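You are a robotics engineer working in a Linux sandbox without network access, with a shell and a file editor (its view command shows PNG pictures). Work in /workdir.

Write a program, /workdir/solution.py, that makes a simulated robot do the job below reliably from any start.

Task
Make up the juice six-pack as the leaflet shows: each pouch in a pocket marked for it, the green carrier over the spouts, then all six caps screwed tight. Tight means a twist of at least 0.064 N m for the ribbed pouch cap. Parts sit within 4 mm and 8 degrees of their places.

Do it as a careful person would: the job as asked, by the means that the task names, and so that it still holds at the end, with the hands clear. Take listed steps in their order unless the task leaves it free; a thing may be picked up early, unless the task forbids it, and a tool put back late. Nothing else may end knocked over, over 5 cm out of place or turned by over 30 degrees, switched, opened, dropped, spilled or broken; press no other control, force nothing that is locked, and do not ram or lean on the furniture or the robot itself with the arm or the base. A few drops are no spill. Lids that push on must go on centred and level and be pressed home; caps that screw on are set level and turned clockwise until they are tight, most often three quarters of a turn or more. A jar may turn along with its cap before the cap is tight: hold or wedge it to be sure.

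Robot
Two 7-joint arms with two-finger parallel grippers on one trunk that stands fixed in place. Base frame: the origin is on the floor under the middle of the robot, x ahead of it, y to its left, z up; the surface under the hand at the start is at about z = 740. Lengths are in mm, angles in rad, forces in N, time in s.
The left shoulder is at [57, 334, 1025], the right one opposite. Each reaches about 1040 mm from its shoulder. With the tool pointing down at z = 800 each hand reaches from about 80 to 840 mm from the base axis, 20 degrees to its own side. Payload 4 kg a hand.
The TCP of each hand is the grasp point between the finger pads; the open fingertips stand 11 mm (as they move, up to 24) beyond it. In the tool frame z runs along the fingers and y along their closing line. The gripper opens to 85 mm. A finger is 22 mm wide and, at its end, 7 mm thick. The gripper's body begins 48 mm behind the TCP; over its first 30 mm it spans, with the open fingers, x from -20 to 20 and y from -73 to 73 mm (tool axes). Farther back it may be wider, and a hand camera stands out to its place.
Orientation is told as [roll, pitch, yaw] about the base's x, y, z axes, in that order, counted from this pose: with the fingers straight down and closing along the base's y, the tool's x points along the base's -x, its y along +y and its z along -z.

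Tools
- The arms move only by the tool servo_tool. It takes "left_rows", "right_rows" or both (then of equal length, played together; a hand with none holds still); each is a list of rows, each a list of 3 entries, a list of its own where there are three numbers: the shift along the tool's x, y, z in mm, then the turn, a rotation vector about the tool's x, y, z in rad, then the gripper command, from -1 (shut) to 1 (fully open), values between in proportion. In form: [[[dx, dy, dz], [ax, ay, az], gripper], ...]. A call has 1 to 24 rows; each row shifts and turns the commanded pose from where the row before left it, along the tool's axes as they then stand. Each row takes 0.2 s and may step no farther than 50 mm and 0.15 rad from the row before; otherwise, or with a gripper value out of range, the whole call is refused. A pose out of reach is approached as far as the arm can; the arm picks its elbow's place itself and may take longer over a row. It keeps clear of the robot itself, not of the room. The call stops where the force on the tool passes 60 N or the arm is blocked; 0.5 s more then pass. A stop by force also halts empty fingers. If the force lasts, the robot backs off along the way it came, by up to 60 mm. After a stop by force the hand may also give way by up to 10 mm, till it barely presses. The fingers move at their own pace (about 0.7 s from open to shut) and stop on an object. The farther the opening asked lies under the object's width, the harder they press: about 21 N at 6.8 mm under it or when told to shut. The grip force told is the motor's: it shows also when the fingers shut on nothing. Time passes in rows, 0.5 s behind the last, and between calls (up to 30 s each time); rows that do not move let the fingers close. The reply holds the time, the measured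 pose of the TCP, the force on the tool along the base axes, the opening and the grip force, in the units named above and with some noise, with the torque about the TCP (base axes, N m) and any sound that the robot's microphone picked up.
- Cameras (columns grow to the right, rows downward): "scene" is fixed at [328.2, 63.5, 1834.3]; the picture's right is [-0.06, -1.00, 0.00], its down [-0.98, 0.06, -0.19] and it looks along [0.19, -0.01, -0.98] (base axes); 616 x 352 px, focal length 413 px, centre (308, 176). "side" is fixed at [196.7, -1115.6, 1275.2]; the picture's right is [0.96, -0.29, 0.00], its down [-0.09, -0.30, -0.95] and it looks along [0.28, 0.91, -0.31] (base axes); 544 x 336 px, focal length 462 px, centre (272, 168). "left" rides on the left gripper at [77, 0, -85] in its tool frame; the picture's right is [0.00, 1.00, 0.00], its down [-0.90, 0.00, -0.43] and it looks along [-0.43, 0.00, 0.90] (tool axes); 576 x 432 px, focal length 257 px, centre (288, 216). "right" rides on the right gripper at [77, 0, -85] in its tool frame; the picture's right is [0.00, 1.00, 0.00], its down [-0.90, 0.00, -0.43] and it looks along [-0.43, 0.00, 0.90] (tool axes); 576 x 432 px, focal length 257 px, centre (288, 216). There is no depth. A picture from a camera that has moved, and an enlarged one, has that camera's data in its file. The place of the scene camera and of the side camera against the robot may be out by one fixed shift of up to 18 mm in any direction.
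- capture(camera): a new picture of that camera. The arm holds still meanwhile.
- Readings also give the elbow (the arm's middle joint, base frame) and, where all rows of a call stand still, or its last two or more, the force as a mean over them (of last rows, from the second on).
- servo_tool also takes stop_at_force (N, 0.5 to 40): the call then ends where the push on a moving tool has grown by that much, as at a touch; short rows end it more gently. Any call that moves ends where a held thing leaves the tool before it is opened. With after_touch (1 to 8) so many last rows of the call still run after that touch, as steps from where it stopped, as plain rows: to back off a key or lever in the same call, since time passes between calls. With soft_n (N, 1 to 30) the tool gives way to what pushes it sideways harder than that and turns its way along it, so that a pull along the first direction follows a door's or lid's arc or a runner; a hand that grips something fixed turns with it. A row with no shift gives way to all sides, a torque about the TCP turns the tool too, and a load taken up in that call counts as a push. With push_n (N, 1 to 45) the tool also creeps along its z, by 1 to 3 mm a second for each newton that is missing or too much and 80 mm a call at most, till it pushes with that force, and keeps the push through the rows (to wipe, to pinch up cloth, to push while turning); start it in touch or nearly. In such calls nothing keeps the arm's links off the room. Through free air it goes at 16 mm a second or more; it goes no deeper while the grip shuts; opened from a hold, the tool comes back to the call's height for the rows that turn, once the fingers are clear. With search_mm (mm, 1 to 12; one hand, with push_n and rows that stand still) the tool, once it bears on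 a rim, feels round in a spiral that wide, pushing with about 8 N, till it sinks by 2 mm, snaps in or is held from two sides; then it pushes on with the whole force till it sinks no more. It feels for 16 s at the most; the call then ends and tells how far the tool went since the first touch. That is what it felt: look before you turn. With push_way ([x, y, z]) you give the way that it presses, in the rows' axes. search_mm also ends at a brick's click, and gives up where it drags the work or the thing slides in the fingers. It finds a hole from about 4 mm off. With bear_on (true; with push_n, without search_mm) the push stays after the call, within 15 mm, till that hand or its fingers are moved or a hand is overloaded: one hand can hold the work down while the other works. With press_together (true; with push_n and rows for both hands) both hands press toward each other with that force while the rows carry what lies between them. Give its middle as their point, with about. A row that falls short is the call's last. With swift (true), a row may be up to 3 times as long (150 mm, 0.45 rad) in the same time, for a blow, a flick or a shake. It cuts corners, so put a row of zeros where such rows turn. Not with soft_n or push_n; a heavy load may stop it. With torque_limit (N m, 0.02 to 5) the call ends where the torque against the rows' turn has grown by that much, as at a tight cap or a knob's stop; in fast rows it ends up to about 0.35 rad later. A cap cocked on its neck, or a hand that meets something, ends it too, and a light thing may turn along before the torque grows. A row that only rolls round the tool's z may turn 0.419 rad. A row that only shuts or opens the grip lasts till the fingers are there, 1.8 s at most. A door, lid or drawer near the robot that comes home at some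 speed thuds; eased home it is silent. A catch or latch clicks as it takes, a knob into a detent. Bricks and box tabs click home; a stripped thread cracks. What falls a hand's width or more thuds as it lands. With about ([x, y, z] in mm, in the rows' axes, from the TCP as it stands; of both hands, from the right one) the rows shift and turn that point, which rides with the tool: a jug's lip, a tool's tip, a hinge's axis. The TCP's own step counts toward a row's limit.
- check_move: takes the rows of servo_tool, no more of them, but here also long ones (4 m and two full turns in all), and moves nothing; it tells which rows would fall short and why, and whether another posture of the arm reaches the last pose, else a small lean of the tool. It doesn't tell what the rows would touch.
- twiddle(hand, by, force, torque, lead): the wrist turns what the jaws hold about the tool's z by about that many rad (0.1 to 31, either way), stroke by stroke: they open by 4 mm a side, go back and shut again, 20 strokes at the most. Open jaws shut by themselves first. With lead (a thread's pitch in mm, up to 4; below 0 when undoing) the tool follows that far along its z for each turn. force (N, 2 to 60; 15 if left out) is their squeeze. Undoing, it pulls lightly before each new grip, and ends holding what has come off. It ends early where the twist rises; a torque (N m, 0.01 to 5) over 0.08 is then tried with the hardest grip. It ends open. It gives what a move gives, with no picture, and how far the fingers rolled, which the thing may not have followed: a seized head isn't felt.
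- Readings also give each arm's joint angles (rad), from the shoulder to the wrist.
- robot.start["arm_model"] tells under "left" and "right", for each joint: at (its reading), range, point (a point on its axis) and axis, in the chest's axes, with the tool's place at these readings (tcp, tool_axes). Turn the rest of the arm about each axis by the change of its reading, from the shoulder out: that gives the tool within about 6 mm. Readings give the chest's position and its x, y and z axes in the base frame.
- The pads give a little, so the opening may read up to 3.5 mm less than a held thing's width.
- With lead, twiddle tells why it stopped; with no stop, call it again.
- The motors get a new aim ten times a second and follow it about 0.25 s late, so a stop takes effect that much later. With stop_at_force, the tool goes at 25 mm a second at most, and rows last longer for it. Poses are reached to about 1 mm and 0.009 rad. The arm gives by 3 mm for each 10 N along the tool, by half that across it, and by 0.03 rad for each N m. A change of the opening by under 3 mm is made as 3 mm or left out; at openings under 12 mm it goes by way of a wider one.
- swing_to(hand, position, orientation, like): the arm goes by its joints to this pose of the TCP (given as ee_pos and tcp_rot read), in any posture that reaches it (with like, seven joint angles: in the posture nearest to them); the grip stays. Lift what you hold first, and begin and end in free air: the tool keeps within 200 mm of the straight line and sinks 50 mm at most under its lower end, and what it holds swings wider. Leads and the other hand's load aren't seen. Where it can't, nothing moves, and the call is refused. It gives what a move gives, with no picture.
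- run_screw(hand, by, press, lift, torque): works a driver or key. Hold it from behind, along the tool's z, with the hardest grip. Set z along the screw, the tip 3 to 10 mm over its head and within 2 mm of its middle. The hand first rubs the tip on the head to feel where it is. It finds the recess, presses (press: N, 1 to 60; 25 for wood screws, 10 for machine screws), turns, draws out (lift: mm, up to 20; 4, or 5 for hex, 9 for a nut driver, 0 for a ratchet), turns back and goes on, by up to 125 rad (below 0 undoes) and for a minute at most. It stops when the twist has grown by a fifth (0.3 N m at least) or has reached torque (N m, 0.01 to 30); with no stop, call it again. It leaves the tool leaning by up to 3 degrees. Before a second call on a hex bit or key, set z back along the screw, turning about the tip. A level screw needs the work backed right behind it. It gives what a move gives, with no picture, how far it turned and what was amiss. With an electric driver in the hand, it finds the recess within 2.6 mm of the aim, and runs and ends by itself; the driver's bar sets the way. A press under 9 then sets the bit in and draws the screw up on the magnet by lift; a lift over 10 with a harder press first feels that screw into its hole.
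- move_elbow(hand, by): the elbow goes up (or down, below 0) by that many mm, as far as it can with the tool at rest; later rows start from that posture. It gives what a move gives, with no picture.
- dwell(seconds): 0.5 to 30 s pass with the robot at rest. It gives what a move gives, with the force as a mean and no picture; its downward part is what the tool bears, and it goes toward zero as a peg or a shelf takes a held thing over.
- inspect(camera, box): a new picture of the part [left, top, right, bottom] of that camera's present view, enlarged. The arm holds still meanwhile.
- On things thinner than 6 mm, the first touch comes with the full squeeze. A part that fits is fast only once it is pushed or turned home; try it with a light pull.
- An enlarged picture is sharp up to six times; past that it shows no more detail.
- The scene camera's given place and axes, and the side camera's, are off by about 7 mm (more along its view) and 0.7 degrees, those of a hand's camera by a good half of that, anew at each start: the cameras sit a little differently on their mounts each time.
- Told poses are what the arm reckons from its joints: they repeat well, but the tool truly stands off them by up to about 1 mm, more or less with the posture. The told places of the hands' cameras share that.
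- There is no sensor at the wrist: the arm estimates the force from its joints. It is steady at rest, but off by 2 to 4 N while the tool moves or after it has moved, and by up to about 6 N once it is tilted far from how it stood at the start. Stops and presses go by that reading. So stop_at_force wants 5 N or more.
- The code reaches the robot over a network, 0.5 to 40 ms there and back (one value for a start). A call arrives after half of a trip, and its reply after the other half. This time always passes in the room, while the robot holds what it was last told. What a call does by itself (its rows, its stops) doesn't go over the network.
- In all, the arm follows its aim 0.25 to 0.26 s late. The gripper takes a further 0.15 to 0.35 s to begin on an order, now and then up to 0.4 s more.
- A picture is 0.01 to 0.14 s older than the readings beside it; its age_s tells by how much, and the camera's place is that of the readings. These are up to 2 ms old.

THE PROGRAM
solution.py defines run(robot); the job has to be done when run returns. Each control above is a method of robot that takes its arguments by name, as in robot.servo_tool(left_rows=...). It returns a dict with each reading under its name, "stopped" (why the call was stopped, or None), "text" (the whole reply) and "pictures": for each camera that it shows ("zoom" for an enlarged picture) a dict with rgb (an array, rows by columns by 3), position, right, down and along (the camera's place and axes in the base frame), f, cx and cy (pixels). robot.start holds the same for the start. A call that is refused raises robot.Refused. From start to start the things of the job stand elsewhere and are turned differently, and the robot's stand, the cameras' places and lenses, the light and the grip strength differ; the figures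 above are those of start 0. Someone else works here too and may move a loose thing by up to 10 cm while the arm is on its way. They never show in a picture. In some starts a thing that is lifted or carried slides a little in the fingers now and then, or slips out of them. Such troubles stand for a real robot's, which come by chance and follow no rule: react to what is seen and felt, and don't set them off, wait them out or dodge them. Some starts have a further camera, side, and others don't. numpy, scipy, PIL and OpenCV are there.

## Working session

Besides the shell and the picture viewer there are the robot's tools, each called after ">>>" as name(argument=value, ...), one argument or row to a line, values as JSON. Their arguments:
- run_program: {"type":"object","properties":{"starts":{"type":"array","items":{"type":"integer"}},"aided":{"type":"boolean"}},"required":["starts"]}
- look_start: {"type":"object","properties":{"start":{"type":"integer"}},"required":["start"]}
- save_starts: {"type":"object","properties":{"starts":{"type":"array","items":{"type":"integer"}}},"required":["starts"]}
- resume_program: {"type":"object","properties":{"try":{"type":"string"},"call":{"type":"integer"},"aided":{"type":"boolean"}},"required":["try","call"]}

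Start 0 reads:
time: 0.0
left_ee_pos: [468.2, 275.2, 1036.3]
left_tcp_rot: [0.0, 0.0, -0.002]
left_force: [0.0, 0.0, 0.0]
left_moment: [0.0, 0.0, 0.0]
left_opening: 85.2
left_finger_force: 0.1
left_joint angles: [-0.639, 0.517, -1.213, 1.557, 0.489, 1.408, 2.532]
left_elbow: [217.0, 458.9, 1393.1]
right_ee_pos: [513.6, -177.8, 1024.5]
right_tcp_rot: [0.0, 0.002, -0.002]
right_force: [0.0, 0.0, 0.0]
right_moment: [0.0, 0.0, 0.0]
right_opening: 85.2
right_finger_force: 0.2
right_joint angles: [-0.148, 0.543, -0.799, 1.365, 0.384, 1.393, 2.496]
right_elbow: [269.9, -369.0, 1386.9]
chest position: [0.1, 0.0, 1024.9]
chest axes: [[1.0, 0.0, 0.0], [0.0, 1.0, 0.0], [0.0, 0.0, 1.0]]
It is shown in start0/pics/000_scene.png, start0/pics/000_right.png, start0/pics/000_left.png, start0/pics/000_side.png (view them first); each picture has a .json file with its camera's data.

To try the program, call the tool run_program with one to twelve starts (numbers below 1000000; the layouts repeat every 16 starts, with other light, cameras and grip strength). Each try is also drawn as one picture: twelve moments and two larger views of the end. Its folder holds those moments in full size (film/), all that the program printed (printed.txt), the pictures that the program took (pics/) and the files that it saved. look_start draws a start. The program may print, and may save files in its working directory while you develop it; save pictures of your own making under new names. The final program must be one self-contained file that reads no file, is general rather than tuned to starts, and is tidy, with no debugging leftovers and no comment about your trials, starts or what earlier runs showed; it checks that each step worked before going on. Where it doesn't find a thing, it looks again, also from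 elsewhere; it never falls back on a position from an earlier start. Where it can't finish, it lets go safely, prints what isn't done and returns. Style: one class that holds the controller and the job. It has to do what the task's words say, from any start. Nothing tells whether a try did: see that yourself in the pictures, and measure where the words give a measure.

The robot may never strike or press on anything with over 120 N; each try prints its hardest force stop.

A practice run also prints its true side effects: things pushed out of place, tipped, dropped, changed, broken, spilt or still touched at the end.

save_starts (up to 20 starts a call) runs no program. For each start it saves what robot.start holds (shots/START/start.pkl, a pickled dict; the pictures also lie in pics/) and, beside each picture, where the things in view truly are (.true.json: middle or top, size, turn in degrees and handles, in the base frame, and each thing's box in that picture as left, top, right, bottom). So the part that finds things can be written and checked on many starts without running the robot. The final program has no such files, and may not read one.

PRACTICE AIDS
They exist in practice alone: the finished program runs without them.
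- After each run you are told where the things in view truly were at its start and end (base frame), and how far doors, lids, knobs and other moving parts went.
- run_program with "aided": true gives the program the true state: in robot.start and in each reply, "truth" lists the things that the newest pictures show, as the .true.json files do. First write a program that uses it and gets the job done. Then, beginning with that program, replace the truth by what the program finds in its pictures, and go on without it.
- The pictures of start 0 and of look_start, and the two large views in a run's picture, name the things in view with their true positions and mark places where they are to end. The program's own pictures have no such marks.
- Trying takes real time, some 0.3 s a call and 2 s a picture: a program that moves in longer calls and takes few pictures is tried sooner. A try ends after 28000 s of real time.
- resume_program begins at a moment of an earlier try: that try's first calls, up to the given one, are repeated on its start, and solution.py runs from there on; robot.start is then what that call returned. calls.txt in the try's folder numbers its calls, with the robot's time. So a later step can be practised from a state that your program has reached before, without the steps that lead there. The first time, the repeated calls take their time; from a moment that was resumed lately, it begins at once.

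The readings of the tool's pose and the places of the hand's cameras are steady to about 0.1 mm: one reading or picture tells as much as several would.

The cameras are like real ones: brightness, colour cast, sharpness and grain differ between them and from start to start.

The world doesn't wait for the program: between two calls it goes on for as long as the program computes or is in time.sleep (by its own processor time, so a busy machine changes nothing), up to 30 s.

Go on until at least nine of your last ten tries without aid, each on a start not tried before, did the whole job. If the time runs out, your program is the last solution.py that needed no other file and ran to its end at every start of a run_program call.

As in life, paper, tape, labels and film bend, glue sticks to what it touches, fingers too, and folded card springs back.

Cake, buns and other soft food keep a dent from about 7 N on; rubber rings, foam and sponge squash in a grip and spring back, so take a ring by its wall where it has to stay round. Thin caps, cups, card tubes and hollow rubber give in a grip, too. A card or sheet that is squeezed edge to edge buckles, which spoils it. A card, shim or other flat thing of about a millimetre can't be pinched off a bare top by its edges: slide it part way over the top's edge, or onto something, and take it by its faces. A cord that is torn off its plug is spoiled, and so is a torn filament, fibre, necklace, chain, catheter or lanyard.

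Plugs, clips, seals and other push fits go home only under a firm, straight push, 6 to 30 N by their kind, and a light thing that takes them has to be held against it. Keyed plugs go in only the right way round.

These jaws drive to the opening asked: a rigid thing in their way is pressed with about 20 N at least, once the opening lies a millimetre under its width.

```bash
cd /workdir; ls -laR . | head -50; cat start0/pics/*.json; nproc; free -g; python3 -c "import cv2, scipy, numpy; print(cv2.__version__, scipy.__version__, numpy.__version__)"
```

```text
.:
total 16
drwxr-xr-x  4 agent agent 4096 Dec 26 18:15 .
drwxr-xr-x 22 root  root  4096 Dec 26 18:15 ..
drwxr-xr-x  2 agent agent 4096 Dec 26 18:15 pics
drwxr-xr-x  3 agent agent 4096 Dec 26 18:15 start0

./pics:
total 8
drwxr-xr-x 2 agent agent 4096 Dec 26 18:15 .
drwxr-xr-x 4 agent agent 4096 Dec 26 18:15 ..

./start0:
total 12
drwxr-xr-x 3 agent agent 4096 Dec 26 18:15 .
drwxr-xr-x 4 agent agent 4096 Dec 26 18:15 ..
drwxr-xr-x 2 agent agent 4096 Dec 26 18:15 pics

./start0/pics:
total 1260
drwxr-xr-x 2 agent agent   4096 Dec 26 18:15 .
drwxr-xr-x 3 agent agent   4096 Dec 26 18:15 ..
-rw-r--r-- 1 agent agent    193 Jan  1  1970 000_left.json
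-rw-r--r-- 1 agent agent 298321 Jan  1  1970 000_left.png
-rw-r--r-- 1 agent agent    194 Jan  1  1970 000_right.json
-rw-r--r-- 1 agent agent 334597 Jan  1  1970 000_right.png
-rw-r--r-- 1 agent agent    190 Jan  1  1970 000_scene.json
-rw-r--r-- 1 agent agent 341131 Jan  1  1970 000_scene.png
-rw-r--r-- 1 agent agent    196 Jan  1  1970 000_side.json
-rw-r--r-- 1 agent agent 284225 Jan  1  1970 000_side.png
{"position": [391.4, 275.8, 1121.0], "right": [0.0025, 1.0, 0.0015], "down": [0.9023, -0.0029, 0.4312], "along": [0.4312, 0.0003, -0.9023], "f": 256.8, "cx": 288.0, "cy": 216.0, "age_s": 0.106}{"position": [437.1, -177.5, 1109.0], "right": [0.0032, 1.0, 0.0016], "down": [0.9028, -0.0036, 0.4301], "along": [0.4301, 0.0002, -0.9028], "f": 256.8, "cx": 288.0, "cy": 216.0, "age_s": 0.126}{"position": [328.2, 63.5, 1834.3], "right": [-0.0634, -0.998, 0.0], "down": [-0.98, 0.0623, -0.189], "along": [0.1886, -0.012, -0.982], "f": 413.3, "cx": 308.0, "cy": 176.0, "age_s": 0.125}{"position": [196.7, -1115.6, 1275.2], "right": [0.9566, -0.2915, 0.0], "down": [-0.0908, -0.2979, -0.9503], "along": [0.277, 0.909, -0.3115], "f": 461.6, "cx": 272.0, "cy": 168.0, "age_s": 0.129}2
               total        used        free      shared  buff/cache   available
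Mem:               3           0           3           0           0           3
Swap:              0           0           0
4.12.0 1.16.1 2.3.5
```

View /workdir/start0/pics/000_scene.png

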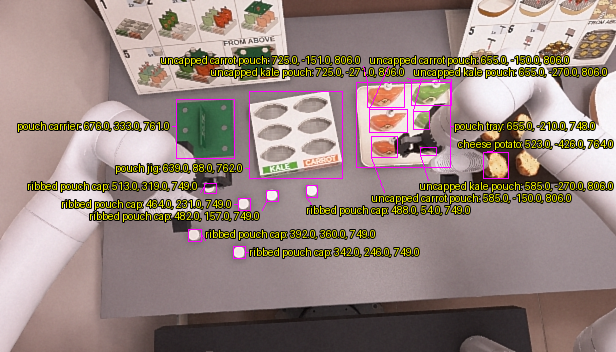

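View /workdir/start0/pics/000_right.png

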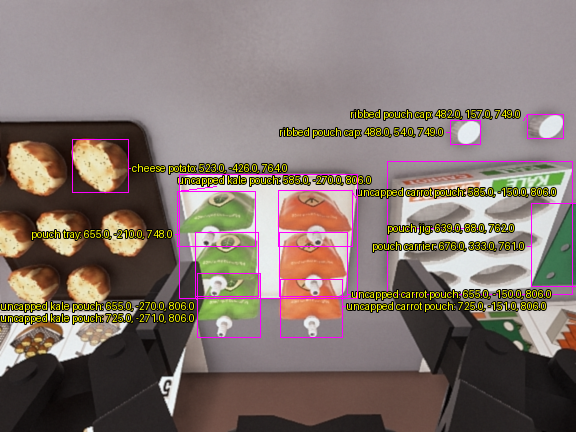

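View /workdir/start0/pics/000_left.png

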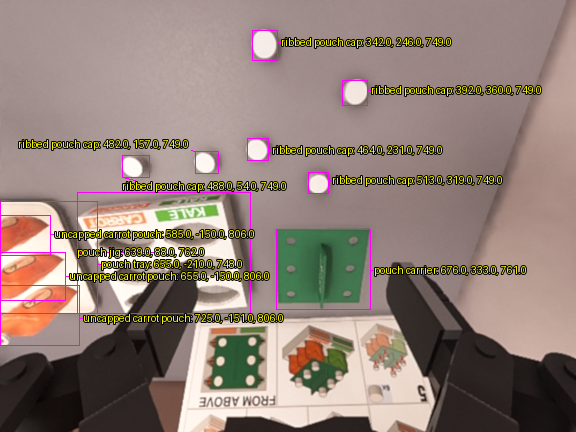

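View /workdir/start0/pics/000_side.png

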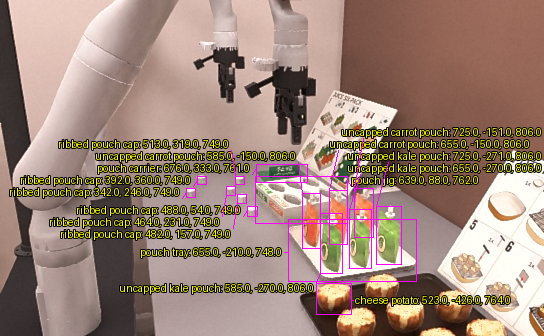

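>>> save_starts(
  starts=[0,1,2,3,4,5,6,7,8,9,10,11,12,13,14,15],
)

```text
shots/0: start.pkl, pics/000_scene.true.json, pics/000_right.true.json, pics/000_left.true.json, pics/000_side.true.json
shots/1: start.pkl, pics/000_scene.true.json, pics/000_right.true.json, pics/000_left.true.json, pics/000_side.true.json
shots/2: start.pkl, pics/000_scene.true.json, pics/000_right.true.json, pics/000_left.true.json, pics/000_side.true.json
shots/3: start.pkl, pics/000_scene.true.json, pics/000_right.true.json, pics/000_left.true.json, pics/000_side.true.json
shots/4: start.pkl, pics/000_scene.true.json, pics/000_right.true.json, pics/000_left.true.json, pics/000_side.true.json
shots/5: start.pkl, pics/000_scene.true.json, pics/000_right.true.json, pics/000_left.true.json, pics/000_side.true.json
shots/6: start.pkl, pics/000_scene.true.json, pics/000_right.true.json, pics/000_left.true.json, pics/000_side.true.json
shots/7: start.pkl, pics/000_scene.true.json, pics/000_right.true.json, pics/000_left.true.json, pics/000_side.true.json
shots/8: start.pkl, pics/000_scene.true.json, pics/000_right.true.json, pics/000_left.true.json, pics/000_side.true.json
shots/9: start.pkl, pics/000_scene.true.json, pics/000_right.true.json, pics/000_left.true.json, pics/000_side.true.json
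shots/10: start.pkl, pics/000_scene.true.json, pics/000_right.true.json, pics/000_left.true.json, pics/000_side.true.json
shots/11: start.pkl, pics/000_scene.true.json, pics/000_right.true.json, pics/000_left.true.json, pics/000_side.true.json
shots/12: start.pkl, pics/000_scene.true.json, pics/000_right.true.json, pics/000_left.true.json, pics/000_side.true.json
shots/13: start.pkl, pics/000_scene.true.json, pics/000_right.true.json, pics/000_left.true.json, pics/000_side.true.json
shots/14: start.pkl, pics/000_scene.true.json, pics/000_right.true.json, pics/000_left.true.json, pics/000_side.true.json
shots/15: start.pkl, pics/000_scene.true.json, pics/000_right.true.json, pics/000_left.true.json, pics/000_side.true.json
```

```bash
cd /workdir; ls shots/0 shots/0/pics shots/1/pics; cat shots/0/pics/000_scene.true.json; echo; python3 -c "
import pickle
s=pickle.load(open('shots/0/start.pkl','rb'))
for k,v in s.items():
    if k=='pictures':
        for c,p in v.items(): print(c,{kk:(vv if kk!='rgb' else vv.shape) for kk,vv in p.items()})
    else: print(k,':',v)
"
```

```text
shots/0:
pics
start.pkl

shots/0/pics:
000_left.json
000_left.png
000_left.true.json
000_right.json
000_right.png
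000_right.true.json
000_scene.json
000_scene.png
000_scene.true.json
000_side.json
000_side.png
000_side.true.json

shots/1/pics:
000_left.json
000_left.png
000_left.true.json
000_right.json
000_right.png
000_right.true.json
000_scene.json
000_scene.png
000_scene.true.json
000_side.json
000_side.png
000_side.true.json
{"time_s": 0.0, "things": [{"name": "pouch jig", "centre": [639.0, 88.0, 762.0], "size": [212.0, 194.0, 44.0], "yaw": -83.0, "tilt": 0, "foot_top_z": [740.0, 784.0], "box": [249, 91, 342, 178]}, {"name": "uncapped kale pouch", "centre": [585.0, -270.0, 806.0], "size": [88.0, 36.0, 124.0], "yaw": -87.0, "tilt": 0, "foot_top_z": [744.0, 868.0], "box": [420, 147, 436, 155]}, {"name": "uncapped kale pouch", "centre": [655.0, -270.0, 806.0], "size": [88.0, 36.0, 124.0], "yaw": -92.0, "tilt": 0, "foot_top_z": [744.0, 868.0], "box": [413, 111, 429, 129]}, {"name": "uncapped kale pouch", "centre": [725.0, -271.0, 806.0], "size": [88.0, 36.0, 124.0], "yaw": -89.0, "tilt": 0, "foot_top_z": [744.0, 868.0], "box": [411, 79, 451, 105]}, {"name": "uncapped carrot pouch", "centre": [585.0, -150.0, 806.0], "size": [88.0, 36.0, 124.0], "yaw": -93.0, "tilt": 0, "foot_top_z": [744.0, 868.0], "box": [371, 136, 397, 157]}, {"name": "uncapped carrot pouch", "centre": [655.0, -150.0, 806.0], "size": [88.0, 36.0, 124.0], "yaw": -88.0, "tilt": 0, "foot_top_z": [744.0, 868.0], "box": [369, 109, 407, 132]}, {"name": "uncapped carrot pouch", "centre": [725.0, -151.0, 806.0], "size": [88.0, 36.0, 124.0], "yaw": -90.0, "tilt": 0, "foot_top_z": [744.0, 868.0], "box": [367, 82, 404, 107]}, {"name": "pouch carrier", "centre": [676.0, 333.0, 761.0], "size": [156.0, 160.0, 43.0], "yaw": -89.0, "tilt": 0, "foot_top_z": [740.0, 783.0], "box": [176, 99, 234, 158]}, {"name": "ribbed pouch cap",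 "centre": [488.0, 54.0, 749.0], "size": [28.0, 28.0, 19.0], "yaw": -126.0, "tilt": 0, "foot_top_z": [740.0, 759.0], "box": [306, 185, 317, 197]}, {"name": "ribbed pouch cap", "centre": [464.0, 231.0, 749.0], "size": [28.0, 28.0, 19.0], "yaw": 114.0, "tilt": 0, "foot_top_z": [740.0, 759.0], "box": [238, 198, 250, 210]}, {"name": "ribbed pouch cap", "centre": [513.0, 319.0, 749.0], "size": [28.0, 28.0, 19.0], "yaw": -79.0, "tilt": 0, "foot_top_z": [740.0, 759.0], "box": [204, 183, 216, 193]}, {"name": "ribbed pouch cap", "centre": [392.0, 360.0, 749.0], "size": [28.0, 28.0, 19.0], "yaw": -148.0, "tilt": 0, "foot_top_z": [740.0, 759.0], "box": [188, 229, 201, 241]}, {"name": "ribbed pouch cap", "centre": [482.0, 157.0, 749.0], "size": [28.0, 28.0, 19.0], "yaw": 132.0, "tilt": 0, "foot_top_z": [740.0, 759.0], "box": [266, 190, 278, 201]}, {"name": "ribbed pouch cap", "centre": [342.0, 246.0, 749.0], "size": [28.0, 28.0, 19.0], "yaw": -44.0, "tilt": 0, "foot_top_z": [740.0, 759.0], "box": [233, 246, 245, 258]}, {"name": "pouch tray", "centre": [655.0, -210.0, 748.0], "size": [255.0, 225.0, 16.0], "yaw": -90.0, "tilt": 0, "foot_top_z": [740.0, 756.0], "box": [356, 82, 450, 167]}, {"name": "cheese potato", "centre": [523.0, -426.0, 764.0], "size": [67.0, 53.0, 40.0], "yaw": 1.0, "tilt": 0, "foot_top_z": [744.0, 783.0], "box": [483, 152, 508, 178]}]}
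stopped : None
text : time: 0.0
left_ee_pos: [468.2, 275.2, 1036.3]
left_tcp_rot: [0.0, 0.0, -0.002]
left_force: [0.0, 0.0, 0.0]
left_moment: [0.0, 0.0, 0.0]
left_opening: 85.2
left_finger_force: 0.1
left_joint angles: [-0.639, 0.517, -1.213, 1.557, 0.489, 1.408, 2.532]
left_elbow: [217.0, 458.9, 1393.1]
right_ee_pos: [513.6, -177.8, 1024.5]
right_tcp_rot: [0.0, 0.002, -0.002]
right_force: [0.0, 0.0, 0.0]
right_moment: [0.0, 0.0, 0.0]
right_opening: 85.2
right_finger_force: 0.2
right_joint angles: [-0.148, 0.543, -0.799, 1.365, 0.384, 1.393, 2.496]
right_elbow: [269.9, -369.0, 1386.9]
chest position: [0.1, 0.0, 1024.9]
chest axes: [[1.0, 0.0, 0.0], [0.0, 1.0, 0.0], [0.0, 0.0, 1.0]]
time : 0.0
left_ee_pos : [468.2, 275.2, 1036.3]
left_tcp_rot : [0.0, 0.0, -0.002]
left_force : [0.0, 0.0, 0.0]
left_moment : [0.0, 0.0, 0.0]
left_opening : 85.2
left_finger_force : 0.1
left_joint angles : [-0.639, 0.517, -1.213, 1.557, 0.489, 1.408, 2.532]
left_elbow : [217.0, 458.9, 1393.1]
right_ee_pos : [513.6, -177.8, 1024.5]
right_tcp_rot : [0.0, 0.002, -0.002]
right_force : [0.0, 0.0, 0.0]
right_moment : [0.0, 0.0, 0.0]
right_opening : 85.2
right_finger_force : 0.2
right_joint angles : [-0.148, 0.543, -0.799, 1.365, 0.384, 1.393, 2.496]
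right_elbow : [269.9, -369.0, 1386.9]
chest position : [0.1, 0.0, 1024.9]
chest axes : [[1.0, 0.0, 0.0], [0.0, 1.0, 0.0], [0.0, 0.0, 1.0]]
scene {'position': array([ 328.2,   63.5, 1834.3]), 'right': array([-0.0634, -0.998 ,  0.    ]), 'down': array([-0.98  ,  0.0623, -0.189 ]), 'along': array([ 0.1886, -0.012 , -0.982 ]), 'f': 413.3, 'cx': 308.0, 'cy': 176.0, 'age_s': 0.125, 'rgb': (352, 616, 3)}
right {'position': array([ 437.1, -177.5, 1109. ]), 'right': array([0.0032, 1.    , 0.0016]), 'down': array([ 0.9028, -0.0036,  0.4301]), 'along': array([ 4.301e-01,  2.000e-04, -9.028e-01]), 'f': 256.8, 'cx': 288.0, 'cy': 216.0, 'age_s': 0.126, 'rgb': (432, 576, 3)}
left {'position': array([ 391.4,  275.8, 1121. ]), 'right': array([0.0025, 1.    , 0.0015]), 'down': array([ 0.9023, -0.0029,  0.4312]), 'along': array([ 4.312e-01,  3.000e-04, -9.023e-01]), 'f': 256.8, 'cx': 288.0, 'cy': 216.0, 'age_s': 0.106, 'rgb': (432, 576, 3)}
side {'position': array([  196.7, -1115.6,  1275.2]), 'right': array([ 0.9566, -0.2915,  0.    ]), 'down': array([-0.0908, -0.2979, -0.9503]), 'along': array([ 0.277 ,  0.909 , -0.3115]), 'f': 461.6, 'cx': 272.0, 'cy': 168.0, 'age_s': 0.129, 'rgb': (336, 544, 3)}
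arm_model : {'left': {'at': [-0.63879, 0.51749, -1.21318, 1.55648, 0.48817, 1.40935, 2.53177], 'range': [[-3.05433, 3.05433], [-2.19911, 2.19911], [-3.05433, 3.05433], [0.03491, 2.53073], [-3.05433, 3.05433], [-2.04204, 2.04204], [-3.05433, 3.05433]], 'point': [[60.0, 330.0, -128.4], [56.8, 334.3, 0.0], [136.5, 401.5, 182.8], [217.3, 458.6, 368.6], [382.9, 335.7, 338.1], [468.4, 275.6, 321.1], [468.3, 275.4, 153.6]], 'axis': [[0.0, 0.0, -1.0], [-0.5962, 0.8028, 0.0], [0.3971, 0.2949, 0.8691], [0.4448, 0.7664, -0.4634], [0.8084, -0.5663, -0.1607], [0.5737, 0.819, -0.0004], [-0.0002, -0.0004, -1.0]], 'slides': [False, False, False, False, False, False, False], 'tcp': [468.3, 275.3, 11.6], 'tool_axes': [[-1.0, 0.0013, 0.0002], [0.0013, 1.0, -0.0004], [-0.0002, -0.0004, -1.0]]}, 'right': {'at': [-0.14888, 0.54315, -0.79866, 1.36415, 0.38485, 1.39365, 2.49582], 'range': [[-3.05433, 3.05433], [-2.19911, 2.19911], [-3.05433, 3.05433], [0.03491, 2.53073], [-3.05433, 3.05433], [-2.04204, 2.04204], [-3.05433, 3.05433]], 'point': [[60.0, -330.0, -128.4], [59.2, -335.3, 0.0], [165.8, -357.8, 180.1], [270.1, -368.9, 362.6], [430.9, -240.7, 328.0], [514.2, -178.0, 309.2], [513.8, -177.8, 141.7]], 'axis': [[0.0, 0.0, 1.0], [0.1483, 0.9889, 0.0], [-0.5111, 0.0767, -0.8561], [-0.5031, 0.7809, 0.3703], [-0.7869, -0.591, 0.1773], [-0.6004, 0.7997, 0.001], [0.0014, -0.0001, 1.0]], 'slides': [False, False, False, False, False, False, False], 'tcp': [513.6, -177.8, -0.3], 'tool_axes': [[-1.0, 0.0018, 0.0014], [0.0018, 1.0, 0.0001], [-0.0014, 0.0001, -1.0]]}}
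```

```bash
cd /workdir; mkdir -p v; python3 -c "
import pickle, numpy as np, cv2
ims=[]
for i in range(16):
    s=pickle.load(open(f'shots/{i}/start.pkl','rb'))
    im=s['pictures']['scene']['rgb'].copy()
    print(i, im.shape, list(s['pictures']), s['pictures']['scene']['position'], s['pictures']['scene']['f'], s['left_ee_pos'], s['right_ee_pos'], s['chest position'] if 'chest position' in s else None)
    cv2.putText(im,str(i),(5,25),0,0.9,(255,255,0),2)
    ims.append(im)
for k in range(2):
    g=np.vstack([np.hstack(ims[k*8+2*r:k*8+2*r+2]) for r in range(4)])
    cv2.imwrite(f'v/scenes{k}.png',g[...,::-1])
"
```

```text
0 (352, 616, 3) ['scene', 'right', 'left', 'side'] [ 328.2   63.5 1834.3] 413.3 [468.2, 275.2, 1036.3] [513.6, -177.8, 1024.5] [0.1, 0.0, 1024.9]
1 (352, 616, 3) ['scene', 'right', 'left', 'side'] [ 446.2   23.6 1812.4] 393.2 [487.1, 240.6, 1071.7] [506.5, -196.2, 1001.4] [0.0, 0.1, 1024.9]
2 (352, 616, 3) ['scene', 'right', 'left', 'side'] [ 674.3  -27.3 1808.1] 483.6 [440.2, 132.4, 1091.1] [478.5, -258.0, 1021.6] [0.2, -0.1, 1024.7]
3 (352, 616, 3) ['scene', 'right', 'left', 'side'] [ 615.7   87.6 1819.7] 340.3 [409.0, 209.8, 1097.2] [449.3, -96.2, 1072.1] [-0.1, 0.1, 1024.8]
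4 (352, 616, 3) ['scene', 'right', 'left', 'side'] [ 653.7  213.4 1834.6] 316.4 [494.9, 224.1, 1057.9] [445.9, -113.5, 1100.5] [0.1, 0.2, 1024.7]
5 (352, 616, 3) ['scene', 'right', 'left', 'side'] [ 169.2 -152.5 2279.9] 483.6 [504.3, 202.4, 1025.9] [403.9, -654.6, 995.7] [0.0, -0.1, 1024.8]
6 (352, 616, 3) ['scene', 'right', 'left', 'side'] [ 448.8  -27.2 1833.6] 310.5 [523.6, 145.2, 1024.7] [407.9, -211.9, 1095.5] [0.1, 0.1, 1024.5]
7 (352, 616, 3) ['scene', 'right', 'left', 'side'] [ 776.1  268.6 2100.5] 483.6 [493.9, 226.9, 1018.4] [512.7, -180.6, 1040.3] [0.0, -0.1, 1024.9]
8 (352, 616, 3) ['scene', 'right', 'left', 'side'] [ 535.8 -101.  1955.5] 387.0 [466.6, 278.9, 1072.3] [463.9, -580.0, 1096.8] [0.0, 0.1, 1024.8]
9 (352, 616, 3) ['scene', 'right', 'left', 'side'] [ 300.4   32.5 1870. ] 316.1 [524.8, 140.5, 992.3] [466.1, -278.6, 1042.8] [-0.1, 0.1, 1024.8]
10 (352, 616, 3) ['scene', 'right', 'left', 'side'] [ 252.8 -345.6 1888.5] 483.6 [514.9, 174.3, 1017.3] [408.1, -651.1, 1007.3] [-0.0, -0.1, 1024.6]
11 (352, 616, 3) ['scene', 'right', 'left', 'side'] [ -18.4 -113.1 2203.7] 483.6 [508.9, 297.1, 1009.2] [322.0, -558.1, 1072.4] [0.1, -0.0, 1024.8]
12 (352, 616, 3) ['scene', 'right', 'left', 'side'] [ 285.4    3.1 1802.7] 394.0 [515.8, 171.0, 1002.6] [489.2, -235.6, 1037.3] [0.2, -0.2, 1024.8]
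13 (352, 616, 3) ['scene', 'right', 'left', 'side'] [ 286.3 -433.6 1922. ] 446.3 [511.8, 182.7, 1009.7] [401.1, -656.9, 997.6] [-0.1, -0.1, 1024.9]
14 (352, 616, 3) ['scene', 'right', 'left', 'side'] [ 869.9  145.5 1762. ] 353.0 [487.8, 237.9, 1010.3] [428.8, -165.9, 1093.0] [0.1, 0.0, 1024.7]
15 (352, 616, 3) ['scene', 'right', 'left', 'side'] [ 310.4   70.  1869.6] 308.9 [503.5, 204.5, 995.4] [432.8, -156.3, 1097.7] [-0.1, 0.1, 1024.8]
```

View /workdir/v/scenes0.png

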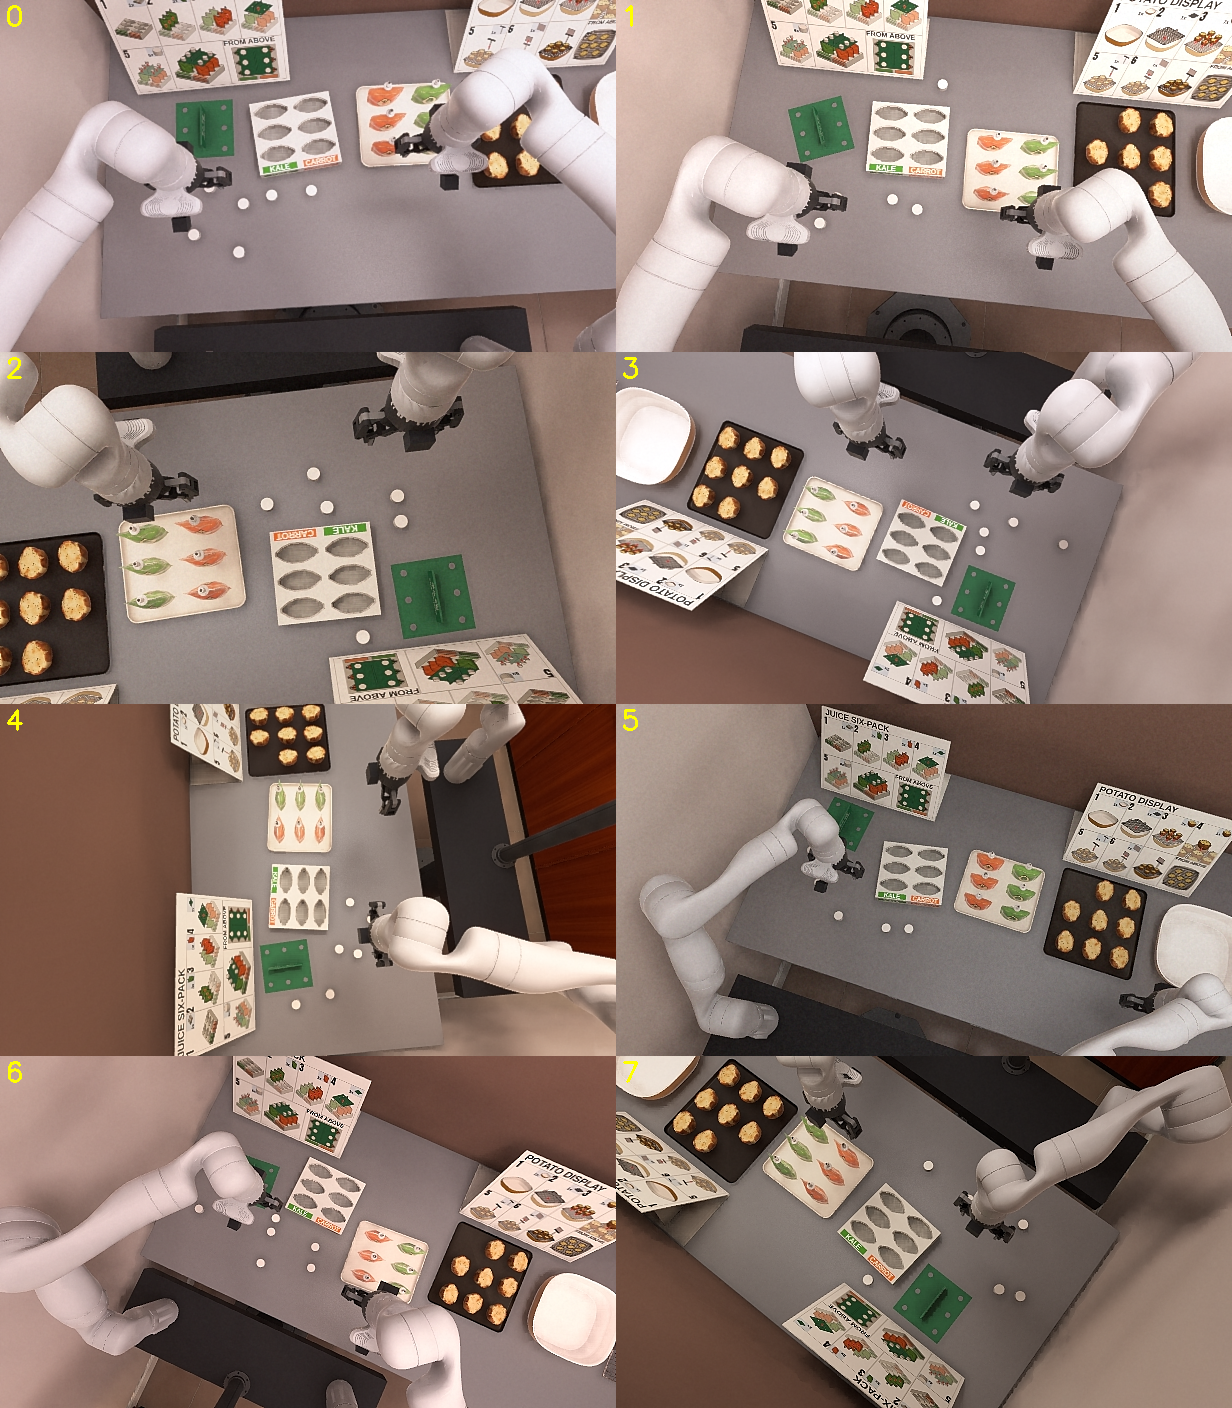

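View /workdir/v/scenes1.png

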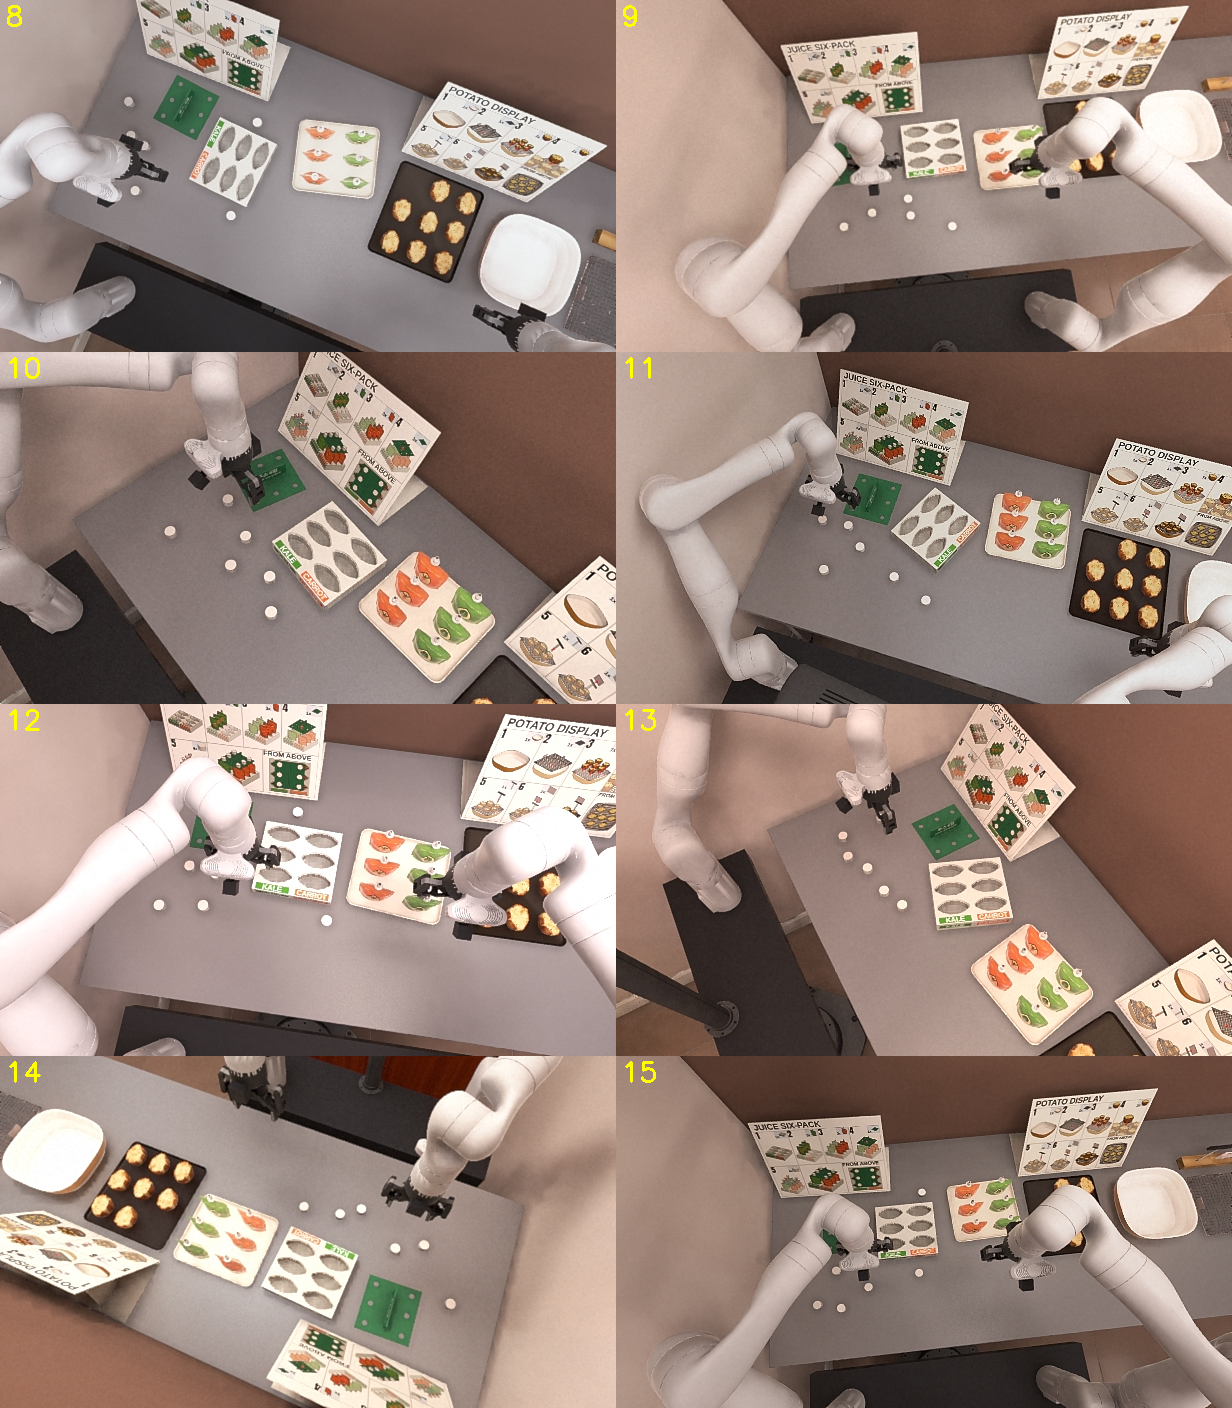

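```bash
cd /workdir; cat > tr.py <<'E'
import json,glob
def truth(i):
    out=[]
    for f in sorted(glob.glob(f'shots/{i}/pics/*.true.json')):
        for t in json.load(open(f))['things']:
            if not any(o['name']==t['name'] and o['centre']==t['centre'] for o in out): out.append(t)
    return out
E
python3 -c "
from tr import truth
for i in range(16):
    T=truth(i); print('---',i)
    for n in sorted(set(t['name'] for t in T)):
        L=[t for t in T if t['name']==n]
        print(' ',n,L[0]['size'],L[0]['foot_top_z'],[(int(t['centre'][0]),int(t['centre'][1]),int(t['yaw'])) if 'cap'!=n[-3:] else (int(t['centre'][0]),int(t['centre'][1])) for t in L], set(t['tilt'] for t in L))
"
```

```text
--- 0
  cheese potato [67.0, 53.0, 40.0] [744.0, 783.0] [(523, -426, 1)] {0}
  pouch carrier [156.0, 160.0, 43.0] [740.0, 783.0] [(676, 333, -89)] {0}
  pouch jig [212.0, 194.0, 44.0] [740.0, 784.0] [(639, 88, -83)] {0}
  pouch tray [255.0, 225.0, 16.0] [740.0, 756.0] [(655, -210, -90)] {0}
  ribbed pouch cap [28.0, 28.0, 19.0] [740.0, 759.0] [(488, 54), (464, 231), (513, 319), (392, 360), (482, 157), (342, 246)] {0}
  uncapped carrot pouch [88.0, 36.0, 124.0] [744.0, 868.0] [(585, -150, -93), (655, -150, -88), (725, -151, -90)] {0}
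  uncapped kale pouch [88.0, 36.0, 124.0] [744.0, 868.0] [(585, -270, -87), (655, -270, -92), (725, -271, -89)] {0}
--- 1
  cheese potato [67.0, 53.0, 40.0] [744.0, 783.0] [(623, -426, 1)] {0}
  pouch carrier [156.0, 160.0, 43.0] [740.0, 783.0] [(718, 343, -68)] {0}
  pouch jig [212.0, 194.0, 44.0] [740.0, 784.0] [(705, 91, -88)] {0}
  pouch tray [255.0, 225.0, 16.0] [740.0, 756.0] [(649, -198, -89)] {0}
  ribbed pouch cap [28.0, 28.0, 19.0] [740.0, 759.0] [(519, 48), (528, 269), (455, 304), (601, 480), (539, 117), (880, 14)] {0}
  uncapped carrot pouch [88.0, 36.0, 124.0] [744.0, 868.0] [(579, -138, -92), (649, -138, -87), (719, -137, -89)] {0}
  uncapped kale pouch [88.0, 36.0, 124.0] [744.0, 868.0] [(580, -258, -86), (650, -258, -91), (720, -257, -88)] {0}
--- 2
  cheese potato [67.0, 53.0, 40.0] [744.0, 783.0] [(523, -525, 1)] {0}
  pouch carrier [156.0, 160.0, 43.0] [740.0, 783.0] [(696, 228, -88)] {0}
  pouch jig [212.0, 194.0, 44.0] [740.0, 784.0] [(621, 2, -91)] {0}
  pouch tray [255.0, 225.0, 16.0] [740.0, 756.0] [(561, -300, -88)] {0}
  ribbed pouch cap [28.0, 28.0, 19.0] [740.0, 759.0] [(456, -103), (762, 66), (401, 6), (472, 182), (479, 26), (529, 181)] {0}
  uncapped carrot pouch [88.0, 36.0, 124.0] [744.0, 868.0] [(489, -243, -91), (559, -240, -86), (629, -238, -88)] {0}
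  uncapped kale pouch [88.0, 36.0, 124.0] [744.0, 868.0] [(494, -363, -85), (564, -360, -90), (634, -358, -87)] {0}
--- 3
  pouch carrier [156.0, 160.0, 43.0] [740.0, 783.0] [(690, 314, -89)] {0}
  pouch jig [212.0, 194.0, 44.0] [740.0, 784.0] [(602, 74, -91)] {0}
  pouch tray [255.0, 225.0, 16.0] [740.0, 756.0] [(648, -202, -91)] {0}
  ribbed pouch cap [28.0, 28.0, 19.0] [740.0, 759.0] [(434, 184), (439, 314), (748, 182), (501, 241), (447, 480), (558, 250)] {0}
  uncapped carrot pouch [88.0, 36.0, 124.0] [744.0, 868.0] [(578, -141, -94), (648, -142, -89), (718, -143, -91)] {0}
  uncapped kale pouch [88.0, 36.0, 124.0] [744.0, 868.0] [(577, -261, -88), (647, -262, -93), (717, -263, -90)] {0}
--- 4
  pouch carrier [156.0, 160.0, 43.0] [740.0, 783.0] [(736, 310, -87)] {0}
  pouch jig [212.0, 194.0, 44.0] [740.0, 784.0] [(672, 87, 83)] {0}
  pouch tray [255.0, 225.0, 16.0] [740.0, 756.0] [(649, -200, -96)] {0}
  ribbed pouch cap [28.0, 28.0, 19.0] [740.0, 759.0] [(439, 181), (496, 290), (556, 270), (504, 118), (713, 433), (600, 410)] {0}
  uncapped carrot pouch [88.0, 36.0, 124.0] [744.0, 868.0] [(585, -133, -99), (655, -140, -94), (724, -148, -96)] {0}
  uncapped kale pouch [88.0, 36.0, 124.0] [744.0, 868.0] [(573, -253, -93), (642, -260, -98), (712, -267, -95)] {0}
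--- 5
  cheese potato [67.0, 53.0, 40.0] [744.0, 783.0] [(575, -644, -177), (575, -558, 176)] {0}
  pouch carrier [156.0, 160.0, 43.0] [740.0, 783.0] [(745, 332, -95)] {0}
  pouch jig [212.0, 194.0, 44.0] [740.0, 784.0] [(636, 48, -79)] {0}
  ribbed pouch cap [28.0, 28.0, 19.0] [740.0, 759.0] [(516, 332), (463, 1), (566, 303), (443, 70), (614, 399), (433, 229)] {0}
  uncapped carrot pouch [88.0, 36.0, 124.0] [744.0, 868.0] [(607, -179, -93), (677, -179, -88), (747, -180, -90)] {0}
  uncapped kale pouch [88.0, 36.0, 124.0] [744.0, 868.0] [(607, -299, -87), (677, -299, -92), (747, -300, -89)] {0}
--- 6
  leaflet [420.0, 193.0, 265.0] [740.0, 1005.0] [(896, 212, -90)] {0}
  pouch carrier [156.0, 160.0, 43.0] [740.0, 783.0] [(599, 253, -85)] {0}
  pouch jig [212.0, 194.0, 44.0] [740.0, 784.0] [(651, -8, -92)] {0}
  pouch tray [255.0, 225.0, 16.0] [740.0, 756.0] [(530, -289, -86)] {0}
  ribbed pouch cap [28.0, 28.0, 19.0] [740.0, 759.0] [(407, -66), (478, -49), (431, 375), (512, 117), (463, 112), (350, 99)] {0}
  uncapped carrot pouch [88.0, 36.0, 124.0] [744.0, 868.0] [(456, -234, -89), (526, -229, -84), (596, -224, -86)] {0}
  uncapped kale pouch [88.0, 36.0, 124.0] [744.0, 868.0] [(465, -354, -83), (534, -349, -88), (604, -344, -85)] {0}
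--- 7
  cheese potato [67.0, 53.0, 40.0] [744.0, 783.0] [(523, -476, 1)] {0}
  pouch carrier [156.0, 160.0, 43.0] [740.0, 783.0] [(687, 244, -91)] {0}
  pouch jig [212.0, 194.0, 44.0] [740.0, 784.0] [(609, 31, 84)] {0}
  pouch tray [255.0, 225.0, 16.0] [740.0, 756.0] [(575, -262, -90)] {0}
  ribbed pouch cap [28.0, 28.0, 19.0] [740.0, 759.0] [(526, 424), (546, 367), (380, -6), (356, 314), (747, 63), (391, 148)] {0}
  uncapped carrot pouch [88.0, 36.0, 124.0] [744.0, 868.0] [(505, -201, -93), (575, -202, -88), (645, -202, -90)] {0}
  uncapped kale pouch [88.0, 36.0, 124.0] [744.0, 868.0] [(504, -321, -87), (574, -322, -92), (644, -322, -89)] {0}
--- 8
  cheese potato [67.0, 53.0, 40.0] [744.0, 783.0] [(525, -544, -177), (525, -458, 176)] {0}
  pouch carrier [156.0, 160.0, 43.0] [740.0, 783.0] [(665, 375, 85)] {0}
  pouch jig [212.0, 194.0, 44.0] [740.0, 784.0] [(562, 159, 177)] {0}
  ribbed pouch cap [28.0, 28.0, 19.0] [740.0, 759.0] [(501, 442), (406, 104), (515, 494), (363, 410), (611, 545), (706, 144)] {0}
  uncapped carrot pouch [88.0, 36.0, 124.0] [744.0, 868.0] [(611, -90, -77), (679, -71, -72), (746, -52, -74)] {0}
  uncapped kale pouch [88.0, 36.0, 124.0] [744.0, 868.0] [(644, -206, -71), (711, -187, -76), (779, -168, -73)] {0}
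--- 9
  cheese potato [67.0, 53.0, 40.0] [744.0, 783.0] [(523, -525, 1)] {0}
  pouch carrier [156.0, 160.0, 43.0] [740.0, 783.0] [(623, 269, -85)] {0}
  pouch jig [212.0, 194.0, 44.0] [740.0, 784.0] [(632, -37, -88)] {0}
  pouch tray [255.0, 225.0, 16.0] [740.0, 756.0] [(578, -320, -90)] {0}
  ribbed pouch cap [28.0, 28.0, 19.0] [740.0, 759.0] [(388, 301), (351, -74), (547, 137), (463, 70), (403, 66), (426, 200)] {0}
  uncapped carrot pouch [88.0, 36.0, 124.0] [744.0, 868.0] [(508, -260, -93), (578, -260, -88), (648, -260, -90)] {0}
  uncapped kale pouch [88.0, 36.0, 124.0] [744.0, 868.0] [(508, -380, -87), (578, -380, -92), (648, -380, -89)] {0}
--- 10
  cheese potato [67.0, 53.0, 40.0] [744.0, 783.0] [(525, -644, -177), (525, -558, 176)] {0}
  pouch carrier [156.0, 160.0, 43.0] [740.0, 783.0] [(671, 308, -104)] {0}
  pouch jig [212.0, 194.0, 44.0] [740.0, 784.0] [(636, 19, -94)] {0}
  ribbed pouch cap [28.0, 28.0, 19.0] [740.0, 759.0] [(488, 72), (434, 160), (544, 319), (433, -1), (373, 339), (512, 200)] {0}
  uncapped carrot pouch [88.0, 36.0, 124.0] [744.0, 868.0] [(638, -186, -91), (708, -184, -86), (778, -183, -88)] {0}
  uncapped kale pouch [88.0, 36.0, 124.0] [744.0, 868.0] [(641, -306, -85), (711, -304, -90), (781, -303, -87)] {0}
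--- 11
  cheese potato [67.0, 53.0, 40.0] [744.0, 783.0] [(525, -558, 176), (523, -476, 1)] {0}
  pouch carrier [156.0, 160.0, 43.0] [740.0, 783.0] [(673, 276, -90)] {0}
  pouch jig [212.0, 194.0, 44.0] [740.0, 784.0] [(617, 39, -25)] {0}
  ribbed pouch cap [28.0, 28.0, 19.0] [740.0, 759.0] [(385, 1), (386, 335), (551, 316), (546, 404), (491, 253), (428, 117)] {0}
  uncapped carrot pouch [88.0, 36.0, 124.0] [744.0, 868.0] [(634, -194, -89), (704, -189, -84), (774, -184, -86)] {0}
  uncapped kale pouch [88.0, 36.0, 124.0] [744.0, 868.0] [(642, -314, -83), (712, -309, -88), (782, -304, -85)] {0}
--- 12
  cheese potato [67.0, 53.0, 40.0] [744.0, 783.0] [(523, -425, 1)] {0}
  pouch carrier [156.0, 160.0, 43.0] [740.0, 783.0] [(687, 315, -90)] {0}
  pouch jig [212.0, 194.0, 44.0] [740.0, 784.0] [(597, 80, -92)] {0}
  pouch tray [255.0, 225.0, 16.0] [740.0, 756.0] [(604, -199, -96)] {0}
  ribbed pouch cap [28.0, 28.0, 19.0] [740.0, 759.0] [(538, 300), (452, -17), (550, 375), (446, 316), (748, 104), (430, 433)] {0}
  uncapped carrot pouch [88.0, 36.0, 124.0] [744.0, 868.0] [(541, -131, -99), (610, -139, -94), (680, -147, -96)] {0}
  uncapped kale pouch [88.0, 36.0, 124.0] [744.0, 868.0] [(528, -251, -93), (597, -258, -98), (667, -266, -95)] {0}
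--- 13
  cheese potato [67.0, 53.0, 40.0] [744.0, 783.0] [(575, -694, -177), (575, -608, 176)] {0}
  pouch carrier [156.0, 160.0, 43.0] [740.0, 783.0] [(737, 215, -90)] {0}
  pouch jig [212.0, 194.0, 44.0] [740.0, 784.0] [(678, -14, -23)] {0}
  ribbed pouch cap [28.0, 28.0, 19.0] [740.0, 759.0] [(579, 352), (428, 274), (494, 50), (461, 209), (445, 348), (470, 117)] {0}
  uncapped carrot pouch [88.0, 36.0, 124.0] [744.0, 868.0] [(609, -260, -86), (679, -251, -81), (748, -242, -83)] {0}
  uncapped kale pouch [88.0, 36.0, 124.0] [744.0, 868.0] [(625, -379, -80), (694, -370, -85), (764, -361, -82)] {0}
--- 14
  cheese potato [67.0, 53.0, 40.0] [744.0, 783.0] [(523, -426, 1)] {0}
  pouch carrier [156.0, 160.0, 43.0] [740.0, 783.0] [(670, 308, -87)] {0}
  pouch jig [212.0, 194.0, 44.0] [740.0, 784.0] [(660, 64, -92)] {0}
  pouch tray [255.0, 225.0, 16.0] [740.0, 756.0] [(660, -207, -89)] {0}
  ribbed pouch cap [28.0, 28.0, 19.0] [740.0, 759.0] [(496, 268), (476, -33), (456, 78), (416, 133), (453, 344), (591, 461)] {0}
  uncapped carrot pouch [88.0, 36.0, 124.0] [744.0, 868.0] [(589, -148, -92), (659, -147, -87), (729, -146, -89)] {0}
  uncapped kale pouch [88.0, 36.0, 124.0] [744.0, 868.0] [(591, -268, -86), (661, -267, -91), (731, -266, -88)] {0}
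--- 15
  cheese potato [67.0, 53.0, 40.0] [744.0, 783.0] [(523, -425, 1)] {0}
  pouch carrier [156.0, 160.0, 43.0] [740.0, 783.0] [(643, 331, -91)] {0}
  pouch jig [212.0, 194.0, 44.0] [740.0, 784.0] [(616, 98, -90)] {0}
  pouch tray [255.0, 225.0, 16.0] [740.0, 756.0] [(672, -202, -88)] {0}
  ribbed pouch cap [28.0, 28.0, 19.0] [740.0, 759.0] [(499, 361), (428, 249), (459, 67), (385, 430), (766, 24), (366, 348)] {0}
  uncapped carrot pouch [88.0, 36.0, 124.0] [744.0, 868.0] [(600, -145, -91), (670, -142, -86), (740, -140, -88)] {0}
  uncapped kale pouch [88.0, 36.0, 124.0] [744.0, 868.0] [(605, -265, -85), (675, -262, -90), (745, -259, -87)] {0}
```

```bash
cd /workdir; cat > lib0.py <<'E'
import numpy as np, cv2, pickle
from scipy.spatial.transform import Rotation as Rot
R0=np.diag([-1.,1.,-1.])
def rot_of(rpy): return Rot.from_euler('xyz',rpy).as_matrix()@R0
class X:
    def __init__(s,robot):
        s.r=robot; s.last=robot.start; s.n=0
    def pose(s,h): return np.array(s.last[h+'_ee_pos'],float), rot_of(s.last[h+'_tcp_rot'])
    def move(s,h,p,R,g=1,step=45,**kw):
        p0,Ra=s.pose(h); p=np.array(p,float)
        rv=Rot.from_matrix(Ra.T@R).as_rotvec()
        n=max(1,int(np.ceil(max(np.linalg.norm(p-p0)/step,np.linalg.norm(rv)/0.14))))
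        rows=[];Rc=Ra
        for i in range(n):
            rows.append([list(map(float,Rc.T@(p-p0)/n)),list(map(float,rv/n)),g]); Rc=Rc@Rot.from_rotvec(rv/n).as_matrix()
        for i in range(0,n,24):
            s.last=s.r.servo_tool(**{h+'_rows':rows[i:i+24]},**kw)
        return s.last
E
cat lib0.py > solution.py; cat >> solution.py <<'E'
def run(robot):
    x=X(robot)
    r=robot.inspect(camera='side',box=[290,70,400,190]); print(r['text']); print(r.keys(), r['pictures'].keys())
    r=x.move('left',[560,260,1000],rot_of([0,-0.5,0])); print(r['text']); print(r.keys(), r['pictures'].keys())
    r=robot.capture(camera='left'); print(r['text'])
    r=robot.inspect(camera='left',box=[100,100,476,382]); print({k:(v if k!='rgb' else v.shape) for k,v in r['pictures']['zoom'].items()})
    r=x.move('left',[560,330,900],rot_of([0,-0.0,0])); print(r['text'])
    r=robot.capture(camera='left')
    r=x.move('right',[500,-210,900],rot_of([0,-0.6,0])); print(r['text'])
    r=robot.capture(camera='right')
    r=robot.inspect(camera='right',box=[288,150,488,350])
    r=robot.inspect(camera='side',box=[290,180,410,290])
    r=robot.inspect(camera='side',box=[250,150,350,220])
E
```

```text
(no output)
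```

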